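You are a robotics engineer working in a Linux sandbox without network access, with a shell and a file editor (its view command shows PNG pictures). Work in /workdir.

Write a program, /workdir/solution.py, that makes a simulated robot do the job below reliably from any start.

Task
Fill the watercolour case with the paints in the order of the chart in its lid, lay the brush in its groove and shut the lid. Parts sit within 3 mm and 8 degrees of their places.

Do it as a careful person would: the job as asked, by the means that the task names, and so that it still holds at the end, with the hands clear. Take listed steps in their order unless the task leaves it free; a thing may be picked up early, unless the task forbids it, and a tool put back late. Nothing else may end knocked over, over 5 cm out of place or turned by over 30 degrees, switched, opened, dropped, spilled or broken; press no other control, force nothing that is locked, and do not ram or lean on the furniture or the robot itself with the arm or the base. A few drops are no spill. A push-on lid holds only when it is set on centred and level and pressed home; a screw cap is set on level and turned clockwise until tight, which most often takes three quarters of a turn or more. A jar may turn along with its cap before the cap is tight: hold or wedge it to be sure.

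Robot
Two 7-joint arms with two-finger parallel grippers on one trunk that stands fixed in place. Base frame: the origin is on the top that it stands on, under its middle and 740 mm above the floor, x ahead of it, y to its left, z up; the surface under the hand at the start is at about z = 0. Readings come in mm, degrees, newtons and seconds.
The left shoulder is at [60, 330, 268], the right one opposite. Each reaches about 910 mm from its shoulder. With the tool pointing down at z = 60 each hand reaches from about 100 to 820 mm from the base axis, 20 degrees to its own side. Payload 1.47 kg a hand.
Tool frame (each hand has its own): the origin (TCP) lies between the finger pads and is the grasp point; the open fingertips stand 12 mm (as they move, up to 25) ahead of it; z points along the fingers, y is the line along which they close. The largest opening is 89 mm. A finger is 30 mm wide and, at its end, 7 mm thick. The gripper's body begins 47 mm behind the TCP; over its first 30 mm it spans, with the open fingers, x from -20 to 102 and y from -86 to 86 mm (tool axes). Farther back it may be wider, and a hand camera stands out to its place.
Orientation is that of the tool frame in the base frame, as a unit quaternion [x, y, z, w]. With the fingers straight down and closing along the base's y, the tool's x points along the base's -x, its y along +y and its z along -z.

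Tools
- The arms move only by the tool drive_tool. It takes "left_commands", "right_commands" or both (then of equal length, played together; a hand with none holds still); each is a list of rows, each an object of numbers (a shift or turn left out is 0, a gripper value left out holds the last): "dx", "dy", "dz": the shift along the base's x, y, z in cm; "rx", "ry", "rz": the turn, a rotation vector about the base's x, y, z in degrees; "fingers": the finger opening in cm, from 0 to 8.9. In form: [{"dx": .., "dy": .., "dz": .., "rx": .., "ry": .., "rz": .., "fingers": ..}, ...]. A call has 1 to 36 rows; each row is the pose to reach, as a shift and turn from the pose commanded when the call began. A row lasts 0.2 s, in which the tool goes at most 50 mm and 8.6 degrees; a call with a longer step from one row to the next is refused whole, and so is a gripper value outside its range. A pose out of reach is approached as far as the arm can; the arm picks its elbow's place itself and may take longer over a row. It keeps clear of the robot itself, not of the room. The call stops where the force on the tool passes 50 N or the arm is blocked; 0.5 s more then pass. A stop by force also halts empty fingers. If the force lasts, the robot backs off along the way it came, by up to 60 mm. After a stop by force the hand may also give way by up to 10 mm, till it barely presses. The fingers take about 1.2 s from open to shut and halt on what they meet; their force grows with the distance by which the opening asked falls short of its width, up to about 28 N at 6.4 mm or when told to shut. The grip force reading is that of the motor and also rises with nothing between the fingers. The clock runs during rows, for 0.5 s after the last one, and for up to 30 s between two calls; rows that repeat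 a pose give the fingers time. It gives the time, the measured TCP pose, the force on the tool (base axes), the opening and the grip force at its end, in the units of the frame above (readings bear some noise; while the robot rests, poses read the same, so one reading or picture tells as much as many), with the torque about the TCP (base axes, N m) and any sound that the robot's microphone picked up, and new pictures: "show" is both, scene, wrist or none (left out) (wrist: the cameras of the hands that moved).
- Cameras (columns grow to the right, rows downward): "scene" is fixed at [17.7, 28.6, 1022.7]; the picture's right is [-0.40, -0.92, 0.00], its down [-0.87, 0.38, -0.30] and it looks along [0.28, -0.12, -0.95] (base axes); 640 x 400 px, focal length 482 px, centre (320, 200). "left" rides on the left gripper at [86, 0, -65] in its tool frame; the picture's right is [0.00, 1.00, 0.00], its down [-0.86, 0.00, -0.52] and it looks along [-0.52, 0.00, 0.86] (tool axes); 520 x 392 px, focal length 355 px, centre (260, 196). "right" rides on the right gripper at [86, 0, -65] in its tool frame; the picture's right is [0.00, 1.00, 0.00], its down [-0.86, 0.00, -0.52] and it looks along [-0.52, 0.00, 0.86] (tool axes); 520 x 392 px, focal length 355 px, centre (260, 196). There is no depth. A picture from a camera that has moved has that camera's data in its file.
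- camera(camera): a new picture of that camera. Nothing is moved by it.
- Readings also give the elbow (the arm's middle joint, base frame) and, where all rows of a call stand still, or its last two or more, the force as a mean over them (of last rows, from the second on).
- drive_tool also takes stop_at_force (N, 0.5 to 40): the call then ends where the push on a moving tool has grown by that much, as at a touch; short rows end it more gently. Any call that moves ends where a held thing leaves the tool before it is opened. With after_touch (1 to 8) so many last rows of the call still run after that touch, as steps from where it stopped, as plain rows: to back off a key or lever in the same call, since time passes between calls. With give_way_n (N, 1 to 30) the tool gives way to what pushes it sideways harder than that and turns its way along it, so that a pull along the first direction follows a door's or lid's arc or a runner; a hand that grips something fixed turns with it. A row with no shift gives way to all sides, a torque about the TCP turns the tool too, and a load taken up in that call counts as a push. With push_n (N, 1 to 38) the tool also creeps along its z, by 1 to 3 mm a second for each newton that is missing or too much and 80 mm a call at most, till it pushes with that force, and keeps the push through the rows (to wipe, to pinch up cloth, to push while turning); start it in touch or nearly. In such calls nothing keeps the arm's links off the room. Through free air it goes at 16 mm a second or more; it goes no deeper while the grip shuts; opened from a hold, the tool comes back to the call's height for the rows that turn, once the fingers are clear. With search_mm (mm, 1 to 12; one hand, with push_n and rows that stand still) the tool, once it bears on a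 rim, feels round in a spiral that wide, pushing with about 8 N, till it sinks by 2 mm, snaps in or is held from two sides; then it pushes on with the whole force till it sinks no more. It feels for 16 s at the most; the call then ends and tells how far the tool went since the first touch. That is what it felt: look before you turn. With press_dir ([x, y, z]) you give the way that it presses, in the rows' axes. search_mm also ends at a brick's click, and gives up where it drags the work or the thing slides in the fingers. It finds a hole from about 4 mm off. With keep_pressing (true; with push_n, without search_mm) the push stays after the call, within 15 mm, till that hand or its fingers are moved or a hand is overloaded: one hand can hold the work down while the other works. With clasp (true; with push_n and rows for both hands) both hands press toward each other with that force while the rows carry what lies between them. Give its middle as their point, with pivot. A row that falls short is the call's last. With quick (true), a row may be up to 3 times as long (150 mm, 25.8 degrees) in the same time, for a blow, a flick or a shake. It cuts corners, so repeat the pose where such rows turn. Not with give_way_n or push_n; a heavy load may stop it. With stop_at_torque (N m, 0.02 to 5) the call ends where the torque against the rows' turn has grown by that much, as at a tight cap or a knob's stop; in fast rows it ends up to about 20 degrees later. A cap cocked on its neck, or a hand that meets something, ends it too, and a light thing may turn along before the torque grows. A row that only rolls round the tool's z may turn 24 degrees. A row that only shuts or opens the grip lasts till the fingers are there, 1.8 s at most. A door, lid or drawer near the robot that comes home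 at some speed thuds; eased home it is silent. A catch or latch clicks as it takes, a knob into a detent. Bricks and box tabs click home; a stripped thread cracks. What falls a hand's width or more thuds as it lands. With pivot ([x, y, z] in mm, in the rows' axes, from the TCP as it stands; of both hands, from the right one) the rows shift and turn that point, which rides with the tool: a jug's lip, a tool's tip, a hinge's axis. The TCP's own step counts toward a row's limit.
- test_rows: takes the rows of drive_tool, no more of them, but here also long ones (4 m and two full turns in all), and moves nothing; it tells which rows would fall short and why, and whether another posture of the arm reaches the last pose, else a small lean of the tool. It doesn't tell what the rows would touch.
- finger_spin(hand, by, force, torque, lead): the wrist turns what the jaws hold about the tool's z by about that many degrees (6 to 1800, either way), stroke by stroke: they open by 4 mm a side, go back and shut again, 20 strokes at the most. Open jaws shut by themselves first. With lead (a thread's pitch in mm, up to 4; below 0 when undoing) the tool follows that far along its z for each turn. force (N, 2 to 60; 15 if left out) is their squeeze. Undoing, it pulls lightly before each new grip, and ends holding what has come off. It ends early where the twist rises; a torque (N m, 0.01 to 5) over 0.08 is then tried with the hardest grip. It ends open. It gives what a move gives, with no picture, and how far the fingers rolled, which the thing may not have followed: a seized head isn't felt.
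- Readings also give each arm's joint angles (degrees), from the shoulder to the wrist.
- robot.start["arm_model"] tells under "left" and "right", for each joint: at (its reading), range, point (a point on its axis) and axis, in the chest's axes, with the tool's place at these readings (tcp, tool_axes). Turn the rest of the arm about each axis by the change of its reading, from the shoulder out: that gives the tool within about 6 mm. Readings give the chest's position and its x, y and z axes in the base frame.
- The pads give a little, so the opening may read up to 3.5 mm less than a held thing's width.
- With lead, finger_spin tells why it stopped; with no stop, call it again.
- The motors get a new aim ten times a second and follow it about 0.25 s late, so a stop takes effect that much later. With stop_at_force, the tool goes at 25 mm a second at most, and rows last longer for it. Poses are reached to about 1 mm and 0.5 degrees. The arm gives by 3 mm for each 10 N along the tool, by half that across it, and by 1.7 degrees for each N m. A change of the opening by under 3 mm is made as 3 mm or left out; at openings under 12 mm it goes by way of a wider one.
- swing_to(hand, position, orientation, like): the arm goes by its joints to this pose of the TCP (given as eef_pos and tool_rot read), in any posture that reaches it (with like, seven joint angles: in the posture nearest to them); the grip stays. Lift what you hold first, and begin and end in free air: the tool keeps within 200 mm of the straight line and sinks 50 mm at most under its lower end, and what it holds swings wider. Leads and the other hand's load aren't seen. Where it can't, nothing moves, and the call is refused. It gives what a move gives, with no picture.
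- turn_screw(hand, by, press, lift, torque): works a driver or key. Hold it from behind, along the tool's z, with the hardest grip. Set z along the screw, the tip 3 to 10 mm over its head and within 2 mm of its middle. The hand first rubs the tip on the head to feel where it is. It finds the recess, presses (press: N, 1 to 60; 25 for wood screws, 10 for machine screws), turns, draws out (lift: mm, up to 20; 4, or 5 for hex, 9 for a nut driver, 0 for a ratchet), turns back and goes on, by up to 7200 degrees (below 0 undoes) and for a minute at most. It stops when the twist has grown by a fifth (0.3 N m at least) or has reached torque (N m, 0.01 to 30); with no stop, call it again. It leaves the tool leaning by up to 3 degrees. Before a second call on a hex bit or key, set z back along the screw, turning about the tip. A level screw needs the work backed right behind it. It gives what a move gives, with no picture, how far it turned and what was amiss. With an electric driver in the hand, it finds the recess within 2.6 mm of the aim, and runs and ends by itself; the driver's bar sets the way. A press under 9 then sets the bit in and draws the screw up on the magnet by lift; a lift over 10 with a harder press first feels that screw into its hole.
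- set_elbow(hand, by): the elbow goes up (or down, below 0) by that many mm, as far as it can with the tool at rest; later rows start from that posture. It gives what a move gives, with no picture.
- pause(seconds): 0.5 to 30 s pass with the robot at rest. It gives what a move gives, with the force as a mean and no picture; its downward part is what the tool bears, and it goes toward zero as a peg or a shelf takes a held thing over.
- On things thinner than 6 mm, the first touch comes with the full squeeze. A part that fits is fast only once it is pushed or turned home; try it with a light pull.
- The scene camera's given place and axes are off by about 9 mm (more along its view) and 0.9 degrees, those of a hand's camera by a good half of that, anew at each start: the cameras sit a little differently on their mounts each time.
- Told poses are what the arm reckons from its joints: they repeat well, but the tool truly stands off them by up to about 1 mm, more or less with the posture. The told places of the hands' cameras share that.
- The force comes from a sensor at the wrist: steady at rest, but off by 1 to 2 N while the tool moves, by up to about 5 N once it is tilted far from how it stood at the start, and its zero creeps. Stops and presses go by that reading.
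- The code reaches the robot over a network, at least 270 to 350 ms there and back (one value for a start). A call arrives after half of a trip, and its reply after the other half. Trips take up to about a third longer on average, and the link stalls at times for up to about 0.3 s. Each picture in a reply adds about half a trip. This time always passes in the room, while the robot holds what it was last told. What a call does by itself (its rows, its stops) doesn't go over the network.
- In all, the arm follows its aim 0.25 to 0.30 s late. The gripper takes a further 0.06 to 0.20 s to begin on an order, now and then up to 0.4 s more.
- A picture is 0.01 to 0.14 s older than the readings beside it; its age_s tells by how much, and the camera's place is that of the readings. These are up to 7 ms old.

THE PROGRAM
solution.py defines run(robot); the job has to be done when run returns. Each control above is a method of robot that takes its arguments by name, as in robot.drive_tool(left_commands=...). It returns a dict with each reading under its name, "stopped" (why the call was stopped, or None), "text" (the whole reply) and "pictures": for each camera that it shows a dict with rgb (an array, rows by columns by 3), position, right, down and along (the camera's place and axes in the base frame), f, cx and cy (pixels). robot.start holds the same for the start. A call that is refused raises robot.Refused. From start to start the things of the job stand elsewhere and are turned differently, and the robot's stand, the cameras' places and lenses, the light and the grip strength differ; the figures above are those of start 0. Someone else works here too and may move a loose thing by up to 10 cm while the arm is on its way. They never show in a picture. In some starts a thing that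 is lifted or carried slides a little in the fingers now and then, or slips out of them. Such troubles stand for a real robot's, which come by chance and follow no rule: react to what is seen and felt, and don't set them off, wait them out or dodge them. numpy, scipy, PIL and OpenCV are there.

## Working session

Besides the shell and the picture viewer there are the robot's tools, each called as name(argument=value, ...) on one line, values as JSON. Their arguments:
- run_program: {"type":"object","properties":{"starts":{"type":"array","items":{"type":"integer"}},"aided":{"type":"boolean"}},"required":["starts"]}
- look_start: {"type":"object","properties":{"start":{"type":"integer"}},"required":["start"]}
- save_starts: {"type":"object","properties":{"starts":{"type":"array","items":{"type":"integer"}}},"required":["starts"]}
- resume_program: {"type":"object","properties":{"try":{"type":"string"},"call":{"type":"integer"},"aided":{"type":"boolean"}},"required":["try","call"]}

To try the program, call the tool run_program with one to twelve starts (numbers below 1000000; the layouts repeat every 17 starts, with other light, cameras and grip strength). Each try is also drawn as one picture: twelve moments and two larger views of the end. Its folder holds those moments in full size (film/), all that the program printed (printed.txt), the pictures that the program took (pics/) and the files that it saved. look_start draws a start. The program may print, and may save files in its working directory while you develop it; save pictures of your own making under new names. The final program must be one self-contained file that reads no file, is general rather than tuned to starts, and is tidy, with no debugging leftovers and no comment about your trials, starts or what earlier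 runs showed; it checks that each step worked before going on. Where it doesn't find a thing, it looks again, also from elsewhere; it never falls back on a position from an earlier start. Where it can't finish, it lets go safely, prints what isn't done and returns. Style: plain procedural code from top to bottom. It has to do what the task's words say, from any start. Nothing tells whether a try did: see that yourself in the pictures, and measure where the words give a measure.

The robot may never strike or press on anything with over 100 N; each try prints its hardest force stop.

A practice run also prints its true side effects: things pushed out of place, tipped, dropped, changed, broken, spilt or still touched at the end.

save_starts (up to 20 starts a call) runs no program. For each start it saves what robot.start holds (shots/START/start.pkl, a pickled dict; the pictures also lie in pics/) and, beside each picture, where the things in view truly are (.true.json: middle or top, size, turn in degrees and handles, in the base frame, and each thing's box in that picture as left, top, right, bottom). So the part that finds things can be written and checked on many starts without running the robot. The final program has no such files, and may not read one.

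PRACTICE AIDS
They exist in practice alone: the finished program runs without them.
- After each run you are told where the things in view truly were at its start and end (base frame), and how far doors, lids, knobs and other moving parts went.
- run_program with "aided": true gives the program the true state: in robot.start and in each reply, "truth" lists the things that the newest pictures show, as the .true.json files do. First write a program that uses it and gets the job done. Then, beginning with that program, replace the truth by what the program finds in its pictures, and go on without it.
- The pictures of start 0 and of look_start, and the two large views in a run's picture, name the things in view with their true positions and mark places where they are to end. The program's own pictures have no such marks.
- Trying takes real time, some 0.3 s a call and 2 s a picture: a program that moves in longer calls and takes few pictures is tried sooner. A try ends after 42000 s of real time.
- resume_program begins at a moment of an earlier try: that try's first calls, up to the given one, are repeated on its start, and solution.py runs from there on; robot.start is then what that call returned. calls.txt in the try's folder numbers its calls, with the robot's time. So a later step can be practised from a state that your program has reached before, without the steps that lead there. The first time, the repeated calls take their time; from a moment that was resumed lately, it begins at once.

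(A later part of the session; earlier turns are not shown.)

```bash
cd /workdir; cat vision.py
```

```text
"""Fill the watercolour case in the order of its chart, lay the brush in its groove and shut the lid.

Lengths are in mm and angles in degrees. A pose is (origin, rotation matrix) in the base frame.
Case frame: origin in the middle of the tray's face, x along the row of wells, y toward the hinge.
Paint frame: origin in its middle, x across, y along, z out of the cake.
Brush frame: origin in its middle, x toward the tip.
"""
import cv2
import numpy as np
from scipy.ndimage import gaussian_filter1d, map_coordinates
from scipy.optimize import least_squares, linear_sum_assignment
from scipy.spatial.transform import Rotation

X, Y, Z = np.eye(3)
HANDS = ("left", "right")
OTHER, SIDE = dict(zip(HANDS, HANDS[::-1])), dict(zip(HANDS, (1, -1)))
POINT_DOWN = np.diag([1.0, -1.0, -1.0])  # from a thing's frame to the tool that holds it from above

MOUNT = np.array([86.0, 0.0, -65.0]), np.array([[0, -0.8555, -0.5178], [1, 0, 0], [0, -0.5178, 0.8555]])

BOARD_TOP = 9.0
TRAY_TOP = 25.0
TRAY = np.array([210.4, 98.3])
WELL = np.array([21.4, 33.4])
WELL_DEPTH = 5.0
WELLS = np.array([[26.0 * (k - 3), 11.0, 0.0] for k in range(7)])
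GROOVE = np.array([154.5, 13.6])
GROOVE_AT = np.array([0.0, -31.0, 0.0])
HINGE = np.array([0.0, 51.0, 0.0])
LID_LENGTH, LID_THICKNESS, LID_OPEN = 100.0, 24.0, 112.0
PAINT = np.array([20.0, 32.0, 15.0])
CAKE = np.array([17.6, 29.6])
LABEL = np.array([27.95, 9.0])
RIM_Z, CAKE_Z = 6.4, 7.2
BRUSH_LENGTH, BRUSH_RADIUS = 150.0, 5.9
FERRULE_X, HAIR_X, HAIR_RADIUS = 30.0, 54.3, 3.8
TEAL, GOLD, BRISTLE = np.array([0.1, 0.45, 0.45]), np.array([0.8, 0.6, 0.2]), np.array([0.35, 0.18, 0.08])

PAINT_GRIP, BRUSH_GRIP = 24.0, 21.5  # how far the TCP stands above the middle of what it holds
BRUSH_HOLD_X = -14.0
PAINT_SEATS = [(well + Z * (PAINT[2] / 2 - WELL_DEPTH), np.eye(3)) for well in WELLS]
BRUSH_SEAT = GROOVE_AT + Z * 0.4, np.eye(3)
MATCH = 3.0  # the largest colour_gap at which a paint can be a swatch's

STATE = {}


# ---------------------------------------------------------------- geometry

def turn(vector):
    return Rotation.from_rotvec(vector, degrees=True).as_matrix()


def turn_of(matrix):
    return Rotation.from_matrix(matrix).as_rotvec(degrees=True)


def unit(v):
    return v / np.maximum(np.linalg.norm(v, axis=-1, keepdims=True), 1e-9)


def heading(axis):
    return np.degrees(np.arctan2(axis[1], axis[0]))


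def to_base(pose, points):
    return np.asarray(points, float) @ pose[1].T + pose[0]


def to_local(pose, points):
    return (np.asarray(points, float) - pose[0]) @ pose[1]


def nudge(pose, step, axes=np.eye(3)):
    """The pose shifted by step[:3] and turned about its origin by step[3:], both in the given axes."""
    return pose[0] + axes @ step[:3], turn(axes @ step[3:6]) @ pose[1]


def compose(a, b):
    return to_base(a, b[0]), a[1] @ b[1]


def relative(a, b):
    """Pose b in the frame of pose a."""
    return to_local(a, b[0]), a[1].T @ b[1]


def moved(pose, shift):
    """The pose shifted along its own axes."""
    return to_base(pose, shift), pose[1]


def raised(pose, by):
    return pose[0] + Z * by, pose[1]


def at_height(pose, z):
    return raised(pose, z - pose[0][2])


def gap_between(a, b):
    return np.linalg.norm(a[0] - b[0]), np.linalg.norm(turn_of(a[1] @ b[1].T))


def apart(a, b):
    """The level distance between two poses."""
    return np.linalg.norm((a[0] - b[0])[:2])


def tip_reach(opening):
    """How far the fingertips stand ahead of the TCP."""
    return np.interp(opening, [0, 20, 32, 44, 60, 75, 89], [25, 25.3, 24.9, 23.8, 21.2, 17.2, 12])


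# ---------------------------------------------------------------- pictures

def tool_pose(reply, hand):
    return np.array(reply[hand + "_eef_pos"], float), Rotation.from_quat(reply[hand + "_tool_rot"]).as_matrix()


def lens_axes(picture):
    return Rotation.from_matrix(np.array([picture[k] for k in ("right", "down", "along")]).T).as_matrix()


def view_of(reply, camera):
    picture = reply["pictures"][camera]
    view = {"camera": camera, "rgb": np.asarray(picture["rgb"], np.float32)[..., :3], "f": picture["f"],
            "centre": np.array([picture["cx"], picture["cy"]]) - 0.5}
    view["grey"] = view["rgb"].mean(2)
    if camera in HANDS:
        axes = lens_axes(picture) @ MOUNT[1].T
        view["tool"] = np.array(reply[camera + "_eef_pos"], float), axes
        view["opening"] = reply[camera + "_width"]
    else:
        view["eye"] = np.array(picture["position"], float), lens_axes(picture)
    return view


def eye_of(view, mount=None):
    if "eye" in view:
        return view["eye"]
    mount = mount or STATE[view["camera"]]["mount"]
    return to_base(view["tool"], mount[0]), view["tool"][1] @ mount[1]


def project(view, points, mount=None):
    q = to_local(eye_of(view, mount), points)
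    return view["f"] * q[..., :2] / np.maximum(q[..., 2:], 1e-3) + view["centre"]


def on_level(view, pixels, z):
    """The points at height z that the pixels show."""
    origin, axes = eye_of(view)
    flat = (np.asarray(pixels, float) - view["centre"]) / view["f"]
    rays = flat @ axes[:, :2].T + axes[:, 2]
    return origin + rays * (z - origin[2]) / np.minimum(rays[..., 2:], -1e-3)


def sample(image, pixels):
    if image.ndim == 3:
        return np.stack([sample(image[..., c], pixels) for c in range(3)], -1)
    return map_coordinates(image, [pixels[..., 1], pixels[..., 0]], order=1, mode="nearest")


def behind_box(view, points, pose, low, high):
    """Which points a box hides from the camera."""
    start = to_local(pose, eye_of(view)[0])
    way = to_local(pose, points) - start
    way = np.where(np.abs(way) < 1e-9, 1e-9, way)
    a, b = (np.asarray(low) - start) / way, (np.asarray(high) - start) / way
    enter, leave = np.minimum(a, b).max(-1), np.maximum(a, b).min(-1)
    return (enter < leave) & (enter < 1) & (leave > 0)


def in_sight(view, points, boxes=(), margin=2.0):
    """Which points lie in the picture, hidden neither by the fingers nor by the boxes."""
    pixels = project(view, points)
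    seen = (pixels > 3).all(-1) & (pixels < np.array(view["rgb"].shape[1::-1]) - 4).all(-1)
    boxes = list(boxes)
    if "tool" in view:
        inner, tip = view["opening"] / 2 - margin, tip_reach(view["opening"]) + margin
        for side in (1, -1):
            for thick, end in ((9, tip), (16, tip - 9), (45, tip - 45)):
                near, far = sorted((side * inner, side * (inner + thick + 2 * margin)))
                boxes.append((view["tool"], (-16 - margin, near, -60), (16 + margin, far, end)))
    for box in boxes:
        seen &= ~behind_box(view, points, *box)
    return seen


# ---------------------------------------------------------------- fitting outlines to edges

def outline(centre, a, b, size, spacing=2.5, corner=1.5):
    """Points on a rectangle spanned by a and b, with their tangents and outward normals."""
    rows = []
    for across, along, width, length in ((a, b, size[0], size[1]), (b, a, size[1], size[0])):
        steps = np.linspace(corner - length / 2, length / 2 - corner, max(3, int(length / spacing)))
        rows += [(centre + s * across * width / 2 + t * along, along, s * across) for s in (1, -1) for t in steps]
    return np.array(rows)


def find_edges(view, image, pose, marks, reach):
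    """Along each mark's normal, the place within reach (pixels) where the image rises most."""
    points = to_base(pose, marks[:, 0])
    pixels = project(view, points)
    tangent = unit(project(view, points + 0.1 * marks[:, 1] @ pose[1].T) - pixels)
    normal = tangent[:, ::-1] * [1, -1]
    outward = project(view, points + 0.1 * marks[:, 2] @ pose[1].T) - pixels
    normal *= np.sign((normal * outward).sum(1))[:, None]
    steps = np.arange(-reach - 2, reach + 2.01, 0.5)
    line = pixels[:, None] + steps[:, None] * normal[:, None]
    profile = np.mean([sample(image, line + t * tangent[:, None]) for t in (-2, -1, 0, 1, 2)], axis=0)
    slope = 2 * gaussian_filter1d(profile, 1.4, axis=1, order=1, mode="nearest")
    k = (slope * np.exp(-0.3 * (steps / reach) ** 2))[:, 4:-4].argmax(1) + 4
    before, peak, after = (slope[np.arange(len(k)), k + d] for d in (-1, 0, 1))
    offset = steps[k] + np.clip(0.25 * (before - after) / np.minimum(before - 2 * peak + after, -1e-6), -0.5, 0.5)
    found = (peak > 0.8 + 0.025 * sample(view["grey"], pixels)) & (peak >= 0.95 * np.maximum(before, after))
    return {"view": view, "points": marks[found, 0], "pixels": (pixels + offset[:, None] * normal)[found],
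            "normals": normal[found], "sought": len(marks)}


def misfit(edges, pose, mount=None):
    return ((project(edges["view"], to_base(pose, edges["points"]), mount) - edges["pixels"]) * edges["normals"]).sum(1)


def robust_solve(residuals, spread, softness, start=None):
    """Minimise the residuals, heeding outliers little; spread is how far each unknown may be expected from zero."""
    spread = np.asarray(spread, float)
    x = np.zeros(len(spread)) if start is None else start.copy()
    for _ in range(6):
        r = residuals(x)
        jacobian = np.stack([(residuals(x + 1e-3 * e) - r) / 1e-3 for e in np.eye(len(x))], 1)
        weighted = jacobian.T / (1 + (r / softness) ** 2) / (2 * softness) ** 2
        step = np.linalg.solve(weighted @ jacobian + np.diag(spread ** -2.0), -weighted @ r - x / spread ** 2)
        x += step
        if np.abs(step).max() < 0.01:
            break
    return x


def fit_pose(views, edges_of, guess, spread, reaches, axes=np.eye(3), halo=0.3):
    """Fit a thing's pose to its edges in the views; also gives the share and the number of marks that fit.

    spread is how far off the guess may be, along and about the axes; halo is how far (pixels) blur may swell it.
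    """
    pose, solved = guess, np.zeros(7)
    for reach in reaches:
        found = [e for view in views for e in edges_of(view, pose, reach)]
        if sum(len(e["points"]) for e in found) < 8:
            return guess, 0.0, 0

        def residuals(x):
            return np.concatenate([misfit(e, nudge(guess, x, axes)) + x[6] for e in found])

        solved = robust_solve(residuals, np.r_[spread, halo], max(0.3, reach / 5), solved)
        pose = nudge(guess, solved, axes)
    good = int((np.abs(residuals(solved)) < 0.9).sum())
    return pose, good / sum(e["sought"] for e in found), good


def plan_of(view, z, cell):
    """A grid over the table at height z, the picture laid out on it, and which cells the camera sees."""
    plan = np.stack(np.broadcast_arrays(np.arange(20, 640, cell)[None], np.arange(-700, 700, cell)[:, None], z), -1)
    image = cv2.remap(view["rgb"], project(view, plan).astype(np.float32), None, cv2.INTER_LINEAR)
    return plan, image, cv2.erode(in_sight(view, plan).astype(np.uint8), np.ones((5, 5)))


def cover(points, centre, size, cell):
    """How much of the cell at each point a rectangle covers."""
    return np.clip((np.asarray(size) / 2 - np.abs(points - np.asarray(centre)[:2])).min(-1) / cell + 0.5, 0, 1)


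def best_match(plan, feature, pattern_of, radius, headings):
    """The score and pose of the best match of a turned pattern in a plan."""
    cell = plan[0, 1, 0] - plan[0, 0, 0]
    half = int(radius / cell)
    span = np.arange(-half, half + 1) * cell
    patch = np.stack(np.broadcast_arrays(span[None], span[:, None], 0.0), -1)
    feature = np.pad(feature.astype(np.float32), half)
    best = -1.0, None
    for angle in headings:
        pattern, mask = (a.astype(np.float32) for a in pattern_of((patch @ turn(Z * angle))[..., :2], cell))
        energy = np.maximum(cv2.matchTemplate(feature ** 2, mask, cv2.TM_CCORR), 0) + 0.02 * mask.sum()
        score = cv2.matchTemplate(feature, pattern, cv2.TM_CCORR) / np.sqrt(energy * (pattern ** 2).sum())
        _, top, _, (col, row) = cv2.minMaxLoc(score)
        if top > best[0]:
            best = top, (plan[row, col].copy(), turn(Z * angle))
    return best


def bare_spot(view, near):
    """A place near a point with nothing on or round it."""
    smooth = cv2.medianBlur(view["rgb"].astype(np.uint8), 5)
    plan, image, seen = plan_of(dict(view, rgb=smooth), BOARD_TOP, 2.0)
    bare = seen * (np.abs(contrast(image.max(2))) < 0.4) * ~behind_box(view, plan, *lid_box(STATE["case"], 20))
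    room = 2 * cv2.distanceTransform(bare.astype(np.uint8), cv2.DIST_L2, 3)
    distance = np.linalg.norm((plan - near)[..., :2], axis=2)
    score = np.where(distance < 170, np.minimum(room, 48) - 0.05 * distance, -99)
    return plan[np.unravel_index(score.argmax(), score.shape)]


# ---------------------------------------------------------------- the case

CASE_MARKS = np.concatenate([outline(w, X, Y, WELL) for w in WELLS] + [outline(GROOVE_AT, X, Y, GROOVE, 4)]
                            + [outline(np.zeros(3), X, Y, TRAY, 5, 3) * [[1], [1], [-1]]])


def case_edges(view, pose, reach):
    boxes = [(pose, WELLS[k] - [11.5, 17.5, 1], WELLS[k] + [11.5, 17.5, 11]) for k in STATE.get("filled", ())]
    if STATE.get("brush_laid"):
        boxes.append((pose, GROOVE_AT - [78, 7.5, 1], GROOVE_AT + [78, 7.5, 8]))
    if view.get("opening", 99) < 20:
        boxes.append((view["tool"], (-80, -8, 10), (95, 8, 32)))
    elif view.get("opening", 99) < 36:
        boxes.append((view["tool"], (-14, -17, 10), (14, 17, 36)))
    seen = in_sight(view, to_base(pose, CASE_MARKS[:, 0]), boxes)
    return [find_edges(view, view["grey"], pose, CASE_MARKS[seen], reach)]


def contrast(image):
    logs = np.log(image.astype(np.float32) + 8)
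    return np.tanh(4 * (cv2.GaussianBlur(logs, (0, 0), 0.7) - cv2.GaussianBlur(logs, (0, 0), 3)))


def tray_pattern(points, cell):
    hollows = sum(cover(points, w, WELL, cell) for w in WELLS) + cover(points, GROOVE_AT, GROOVE, cell)
    mask = cover(points, (0, 0), TRAY + 10, cell)
    return contrast(40 + 160 * cover(points, (0, 0), TRAY, cell) - 90 * hollows) * mask, mask


def spot_case(view):
    """The score and rough pose of what looks most like the open case."""
    plan, image, seen = plan_of(view, TRAY_TOP, 2.0)
    return best_match(plan, contrast(image.min(2)) * seen, tray_pattern, 124, np.arange(-180, 1, 3))


def calibrate(hand, views, pose):
    """Find the camera's true mount, and the case, from views of the case with the hand turned differently."""
    solved, guess = np.zeros(13), pose
    for reach in (8, 5, 3, 2):
        found = [e for view in views for e in case_edges(view, pose, reach)]

        def residuals(x):
            return np.concatenate([misfit(e, nudge(guess, x[6:]), nudge(MOUNT, x)) + x[12] for e in found])

        spread = [5, 5, 5, 1, 1, 1, 20, 20, 1e-3, 1e-3, 1e-3, 5, 0.3]
        solved = robust_solve(residuals, spread, max(0.3, reach / 4), solved)
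        STATE[hand]["mount"], pose = nudge(MOUNT, solved), nudge(guess, solved[6:])
    return pose


def note_white(view, case):
    """Take the camera's colour cast from the tray."""
    points = to_base(case, [(x, y, 0) for x in range(-98, 99, 7) for y in (-44, -15, 38)])
    colours = sample(view["rgb"], project(view, points[in_sight(view, points)]))
    usable = colours[colours.max(1) <= max(240, np.percentile(colours.max(1), 20))]
    STATE[view["camera"]]["white"] = np.median(usable / usable.mean(1, keepdims=True), 0).astype(np.float32)


def balanced(view):
    return view["rgb"] / STATE[view["camera"]]["white"]


def lid_pose(case, angle):
    """The lid's frame: origin on the hinge, -y toward its free edge, z out of its top."""
    return to_base(case, HINGE), case[1] @ turn(-X * angle)


def lid_box(case, margin=0.0):
    return (lid_pose(case, LID_OPEN), np.array([-106, -LID_LENGTH - 1, 0]) - margin,
            np.array([106, 0, LID_THICKNESS]) + margin)


def read_chart(view, case):
    """The colour of the swatch above each well, relative to the paper beside it."""
    image, lid, colours = balanced(view), lid_pose(case, LID_OPEN), []
    for well in WELLS:
        points = [[(well[0] + x, -up, 15.5) for x in np.arange(-17, 17.1, 0.5)] for up in range(56, 73, 2)]
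        rows = sample(image, project(view, to_base(lid, points)))
        paper = np.stack([rows[:, :18].min(2).max(1), rows[:, -18:].min(2).max(1)])
        white = np.where(paper.min(0) > 0.75 * paper.max(0), paper.mean(0), paper.max(0))
        colours.append(np.median((rows[:, 24:-24] / white[:, None, None]).reshape(-1, 3), 0))
    return np.array(colours)


# ---------------------------------------------------------------- the paints

# A paint's coloured faces: middle, the axes that span them, normal, size.
FACES = [(Z * CAKE_Z, X, Y, Z, CAKE)] + [(s * PAINT[0] / 2, Y, Z, s, LABEL) for s in (X, -X)]
# How a paint can rest: upright, on a side, on an end, upside down.
RESTS = [np.eye(3), turn(Y * 90), turn(X * 90), turn(Y * 180)]


def tint_of(colour):
    """Weights that give zero on white, grey and black and most on this colour."""
    return unit(colour - colour.mean()).astype(np.float32)


def faces_shown(view, pose):
    eye = to_local(pose, eye_of(view)[0])
    return [face for face in FACES if unit(eye - face[0]) @ face[3] > 0.3]


def paint_edges(colour, where="loose"):
    """An edge finder for a paint: the outlines of cake and labels; "held", the sharp ones; "seated", the cake's."""
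    def edges_of(view, pose, reach):
        eye, parts = to_local(pose, eye_of(view)[0]), [np.zeros((0, 3, 3))]
        for middle, a, b, normal, size in faces_shown(view, pose):
            marks = outline(middle, a, b, size, 1.3, 1.5)
            if size is CAKE:
                near = ((eye - marks[:, 0]) * marks[:, 2]).sum(1) > 0
                marks[near, 0, 2] = RIM_Z
                parts.append(marks[near] if where == "held" else marks)
            elif where != "seated":
                parts.append(marks)
        marks = np.concatenate(parts)
        seen = in_sight(view, to_base(pose, marks[:, 0]), margin=0.0)
        return [find_edges(view, balanced(view) @ (1 / 3 - 2 * tint_of(colour)), pose, marks[seen], reach)]
    return edges_of


def face_colours(view, pose, face):
    """The colours seen well inside a face, and along the white border round it."""
    middle, a, b, normal, size = face
    steps = np.linspace(-0.36, 0.36, 7)
    inside = np.array([middle + s * size[0] * a + t * size[1] * b for s in steps for t in steps])
    border = outline(middle - normal * (0.6 if size is CAKE else 0), a, b, size + 1.8, 3, 2)[:, 0]
    image = balanced(view)
    return [sample(image, project(view, to_base(pose, points))) for points in (inside, border)]


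def likeness(view, pose, colour):
    """How much more of the colour lies on each face in sight than on its border; the worst face counts most."""
    gaps = []
    for face in faces_shown(view, pose):
        inside, border = (c @ tint_of(colour) / (c.mean(1) + 10) for c in face_colours(view, pose, face))
        gaps.append(np.percentile(inside, 25) - np.mean(border))
    return (np.mean(gaps) + np.min(gaps)) / 2 if gaps else 0.0


def colour_of(view, pose):
    """A paint's colour relative to the white of its pan, taken where it shines least."""
    eye = to_local(pose, eye_of(view)[0])
    face = max(FACES, key=lambda f: unit(eye - f[0]) @ f[3] * f[4].prod())
    inside, border = face_colours(view, pose, face)
    purity = np.ptp(inside, axis=1) / (inside.max(1) + 5)
    return np.median(inside[purity >= np.median(purity)], 0) / (np.percentile(border.max(1), 70) + 1)


def colour_gap(seen, swatch):
    """How unlike a swatch a paint looks, allowing for some shade and shine."""
    gain, shine = np.meshgrid(np.linspace(-0.7, 0.7, 29), np.linspace(0, 0.5, 21))
    model = ((np.exp(gain)[..., None] * swatch) ** 2.2 + shine[..., None] ** 2.2) ** (1 / 2.2)
    error = ((model - seen) ** 2).sum(-1) / (0.04 + 0.05 * seen.max()) ** 2
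    return float(np.sqrt((error + (gain / 0.25) ** 2 + (shine / 0.25) ** 2).min()))


def colour_patches(view):
    """The compact coloured patches in a picture: middle, second moments and colour of each."""
    image = cv2.GaussianBlur(balanced(view), (0, 0), 0.6)
    purity = np.ptp(image, axis=2) / (image.max(2) + 12)
    patches = []
    for level in (0.65, 0.55, 0.46, 0.38, 0.31, 0.25, 0.19, 0.13):
        mask = cv2.morphologyEx((purity > level).astype(np.uint8), cv2.MORPH_OPEN, np.ones((2, 2)), anchor=(0, 0))
        count, labels, stats, _ = cv2.connectedComponentsWithStats(mask, connectivity=4)
        for k in np.flatnonzero((stats[:, 4] > 50) & (stats[:, 4] < 12000)):
            left, top, width, height, area = stats[k]
            pixels = np.argwhere(labels[top:top + height, left:left + width] == k)[:, ::-1] + [left, top]
            middle, moments = pixels.mean(0), np.cov(pixels.T) + np.eye(2) / 12
            known = any(np.linalg.norm(middle - p[0]) < 1.5 and area < 1.2 * p[3] for p in patches)
            if k and not known and area > 0.88 * 12 * np.sqrt(np.linalg.det(moments)):
                patches.append((middle, moments, np.median(image[pixels[:, 1], pixels[:, 0]], 0), area))
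    return patches


def poses_for_patch(view, patch, floor, rests):
    """The poses of a paint resting at that height in which one of its faces has the patch's shape."""
    poses, angles = [], np.arange(0, 360, 5.0)
    for rest in rests:
        height = floor + np.abs(rest[2]) @ PAINT / 2
        axes = turn(angles[:, None] * Z) @ rest
        for middle, a, b, normal, size in FACES:
            point = on_level(view, patch[0], height + (rest @ middle)[2])
            slope = (project(view, point + np.eye(3)) - patch[0]).T
            sides = slope @ axes @ np.stack([a * size[0], b * size[1]], 1)
            ratios = np.linalg.eigvals(np.linalg.inv(patch[1]) @ sides @ sides.transpose(0, 2, 1) / 12).real
            error = np.linalg.norm(np.log(np.maximum(ratios, 1e-6)), axis=1)
            error[axes @ normal @ unit(eye_of(view)[0] - point) < 0.3] = 9
            best = (error < 0.55) & (error <= np.roll(error, 1)) & (error < np.roll(error, -1))
            for k in np.flatnonzero(best):
                if rest is not RESTS[0] or size is LABEL or angles[k] < 180:
                    poses.append((point - axes[k] @ middle, axes[k]))
    return poses


def spot_paints(view, case, swatch=None):
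    """The upright paints in a picture; or, given a swatch, the paints of about its hue however they lie."""
    paints = []
    for patch in colour_patches(view):
        spot = on_level(view, patch[0], TRAY_TOP)
        if behind_box(view, spot, *lid_box(case, 2)) or not in_sight(view, spot):
            continue
        if swatch is not None and tint_of(patch[2]) @ tint_of(swatch) < 0.9:
            continue
        on_case = (np.abs(to_local(case, spot)[:2]) < TRAY / 2 + 5).all()
        poses = poses_for_patch(view, patch, TRAY_TOP if on_case else BOARD_TOP, RESTS[:1] if swatch is None else RESTS)
        scores = np.array([likeness(view, pose, patch[2]) for pose in poses])
        for k in np.argsort(-scores)[:4]:
            if scores[k] < 0.04:
                break
            for lean, trust in ((1.5, 1.0), (15, 0.8)):
                spread = [9, 9, 5, lean, lean, 12]
                pose, share, count = fit_pose([view], paint_edges(patch[2]), poses[k], spread, (3, 2))
                score = likeness(view, pose, patch[2])
                if share > 0.7 and count > 35 and score > 0.08 and -5 < pose[0][2] < 60:
                    worth = trust * score * count * share ** 2
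                    paints.append({"pose": pose, "colour": colour_of(view, pose), "worth": worth})
                if share > 0.95:
                    break
    kept = []
    for paint in sorted(paints, key=lambda p: -p["worth"]):
        if all(apart(paint["pose"], other["pose"]) > 16 for other in kept):
            kept.append(paint)
    return kept


# ---------------------------------------------------------------- the brush

def brush_edges(view, pose, reach):
    """The brush's flanks, its butt, and the two ends of its ferrule."""
    eye, image = to_local(pose, eye_of(view)[0]), balanced(view)
    facing = unit(eye * [0, 1, 1])
    side = np.cross(facing, X)

    def flanks(xs, radii):
        return [(x * X + s * r * side, X, s * side) for x, r in zip(xs, radii) for s in (1, -1)]

    def ring(x, radius):
        arcs = [(np.cos(a) * facing + np.sin(a) * side, np.cos(a) * side - np.sin(a) * facing)
                for a in np.linspace(-0.7, 0.7, 12)]
        return [(x * X + radius * out, along, X) for out, along in arcs]

    handle, ferrule = np.arange(-62, FERRULE_X - 2, 3), np.arange(FERRULE_X + 2, HAIR_X - 1, 1.5)
    taper = np.interp(ferrule, [FERRULE_X, HAIR_X], [BRUSH_RADIUS, HAIR_RADIUS])
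    groups = [(flanks(handle, [BRUSH_RADIUS] * len(handle)), -3 * tint_of(TEAL)),
              (flanks(ferrule, taper), -2 * tint_of(GOLD)),
              (ring(FERRULE_X, BRUSH_RADIUS), 2 * tint_of(GOLD - TEAL)),
              (ring(HAIR_X, HAIR_RADIUS), unit(BRISTLE - GOLD).astype(np.float32))]
    found = []
    for marks, weights in groups:
        marks = np.array(marks)
        seen = in_sight(view, to_base(pose, marks[:, 0]), margin=-1.0)
        found.append(find_edges(view, image @ weights, pose, marks[seen], reach))
    return found


def brush_pattern(points, cell):
    mask = cover(points, (-5, 0), (150, 22), cell)
    pattern = cover(points, (-22, 0), (104, 10), cell) - cover(points, (46, 0), (32, 9), cell)
    return pattern * mask, mask


def spot_brush(view, case):
    """The brush's pose as one picture shows it, or None."""
    plan, image, seen = plan_of(view, TRAY_TOP, 2.0)
    red, green, blue = np.moveaxis(image / STATE[view["camera"]]["white"], 2, 0)
    light = (red + green + blue) / 3 + 10
    teal = np.clip((np.minimum(green, blue) - red - 2) / light * 5, 0, 1)
    gold = np.clip((np.minimum(red, green) - blue) / light * 3 - 0.9, 0, 1)
    seen = seen * ~behind_box(view, plan, *lid_box(case, 2))
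    score, pose = best_match(plan, (teal - gold) * seen, brush_pattern, 84, np.arange(0, 360, 4))
    if score < 0.4:
        return None
    pose, share, count = fit_pose([view], brush_edges, pose, [9, 9, 3, 1e-3, 1, 5], (8, 4, 2), pose[1], halo=1.0)
    return pose if share > 0.5 and count > 40 else None
```

```bash
cd /workdir; cat devtail.py h.py b.sh; ls runs runs/016_start13 runs/016_start13/pics
```

```text
# ---- development wrapper
import pickle, traceback
np.set_printoptions(precision=2, suppress=True, linewidth=200)
_LOG = []
_LINES = []
def log(*a):
    _LINES.append("%6.1f " % STATE["reply"]["t"] + " ".join("%.2f" % x if isinstance(x, (float, np.floating)) else str(np.round(x, 2)) if isinstance(x, list) and x and isinstance(x[0], float) else str(x) for x in a))
class _Spy:
    def __init__(s, r): s.r = r; s.start = r.start; s.Refused = r.Refused; s.n = 0
    def __getattr__(s, name):
        def f(**kw):
            out = getattr(s.r, name)(**kw); s.n += 1
            if name != "test_rows":
                extra = [l[:170] for l in out["text"].split("\n") if l and not l.startswith(("left_", "right_", "chest", "t:")) and "joints allow" not in l and "changed by as much" not in l]
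                if out.get("stopped"): extra.append("STOPPED " + str(out["stopped"])[:100])
                if extra: log("   ! call", s.n, name, extra)
            if out.get("pictures"):
                keep = {k: v for k, v in out.items() if k != "text"}; keep["pictures"] = {k: dict(v) for k, v in out["pictures"].items()}
                for k, v in STATE["reply"].items():
                    if k != "text": keep.setdefault(k, v)
                _LOG.append(dict(n=s.n, st=keep, case=STATE.get("case"), filled=list(STATE["filled"]), brush_laid=STATE["brush_laid"], cal={h: dict(STATE[h]) for h in HANDS}, chart=STATE.get("chart")))
                t = [(x["name"].split()[0 if "paint" in x["name"] else -1], x["centre"], x.get("yaw", x.get("now")), x.get("tilt")) for x in out.get("truth", []) if "board" not in x["name"] and "leaflet" not in x["name"]]
                moved = [x for x in t if _SEEN.get(x[0]) != x]
                _SEEN.update({x[0]: x for x in t})
                log("   pic", len(_LOG) - 1, "call", s.n, list(out["pictures"]), moved or "")
            return out
        return f
_SEEN = {}
_run = run
def run(robot):
    try:
        _run(_Spy(robot))
    except Exception:
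        _LINES.append(traceback.format_exc()); print(traceback.format_exc()[-600:])
    open("log.txt", "w").write("\n".join(_LINES) + "\n")
    for e in _LOG:
        for p in e["st"]["pictures"].values():
            p["rgb"] = cv2.imencode(".png", np.asarray(p["rgb"]))[1]
    pickle.dump(_LOG, open("log.pkl", "wb"))
import numpy as np, pickle, cv2, sys
np.set_printoptions(precision=2, suppress=True, linewidth=200)
exec(open('vision.py').read()); exec(open('job.py').read())
from dev import loadlog, montage
def log(*a): print(*[np.round(x,2) if isinstance(x,(float,np.floating,list)) else x for x in a])
def setup(e, cam=None):
    STATE.clear(); STATE.update(case=e['case'], filled=list(e['filled']), brush_laid=e['brush_laid'], chart=e['chart'], reply=e['st'])
    for h in HANDS: STATE[h]=dict(e['cal'][h])
    return view_of(e['st'], cam or list(e['st']['pictures'])[0])
def draw(view, pts, col=(0,255,0), im=None, sc=3):
    if im is None: im=cv2.resize(view['rgb'].astype(np.uint8),None,fx=sc,fy=sc,interpolation=cv2.INTER_CUBIC)
    for p in project(view,pts): cv2.circle(im,tuple(np.round((p+0.5)*sc-0.5).astype(int)),1,col,-1)
    return im
cat vision.py job.py devtail.py > solution.py; python3 -m pyflakes solution.py 2>/dev/null; python3 -c "import solution"
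runs:
002_start0
003_start0
004_start0
005_start1
006_start0
006_start13
006_start15
006_start2
007_start13
008_start13
009_start13
010_start13
011_start13
012_start13
013_start13
014_start13
015_start13
016_start13

runs/016_start13:
calls.txt
film
film.png
pics
printed.txt
solution.py

runs/016_start13/pics:
000_left.json
000_left.png
000_right.json
000_right.png
000_scene.json
000_scene.png
003_left.json
003_left.png
005_left.json
005_left.png
006_left.json
006_left.png
007_left.json
007_left.png
```

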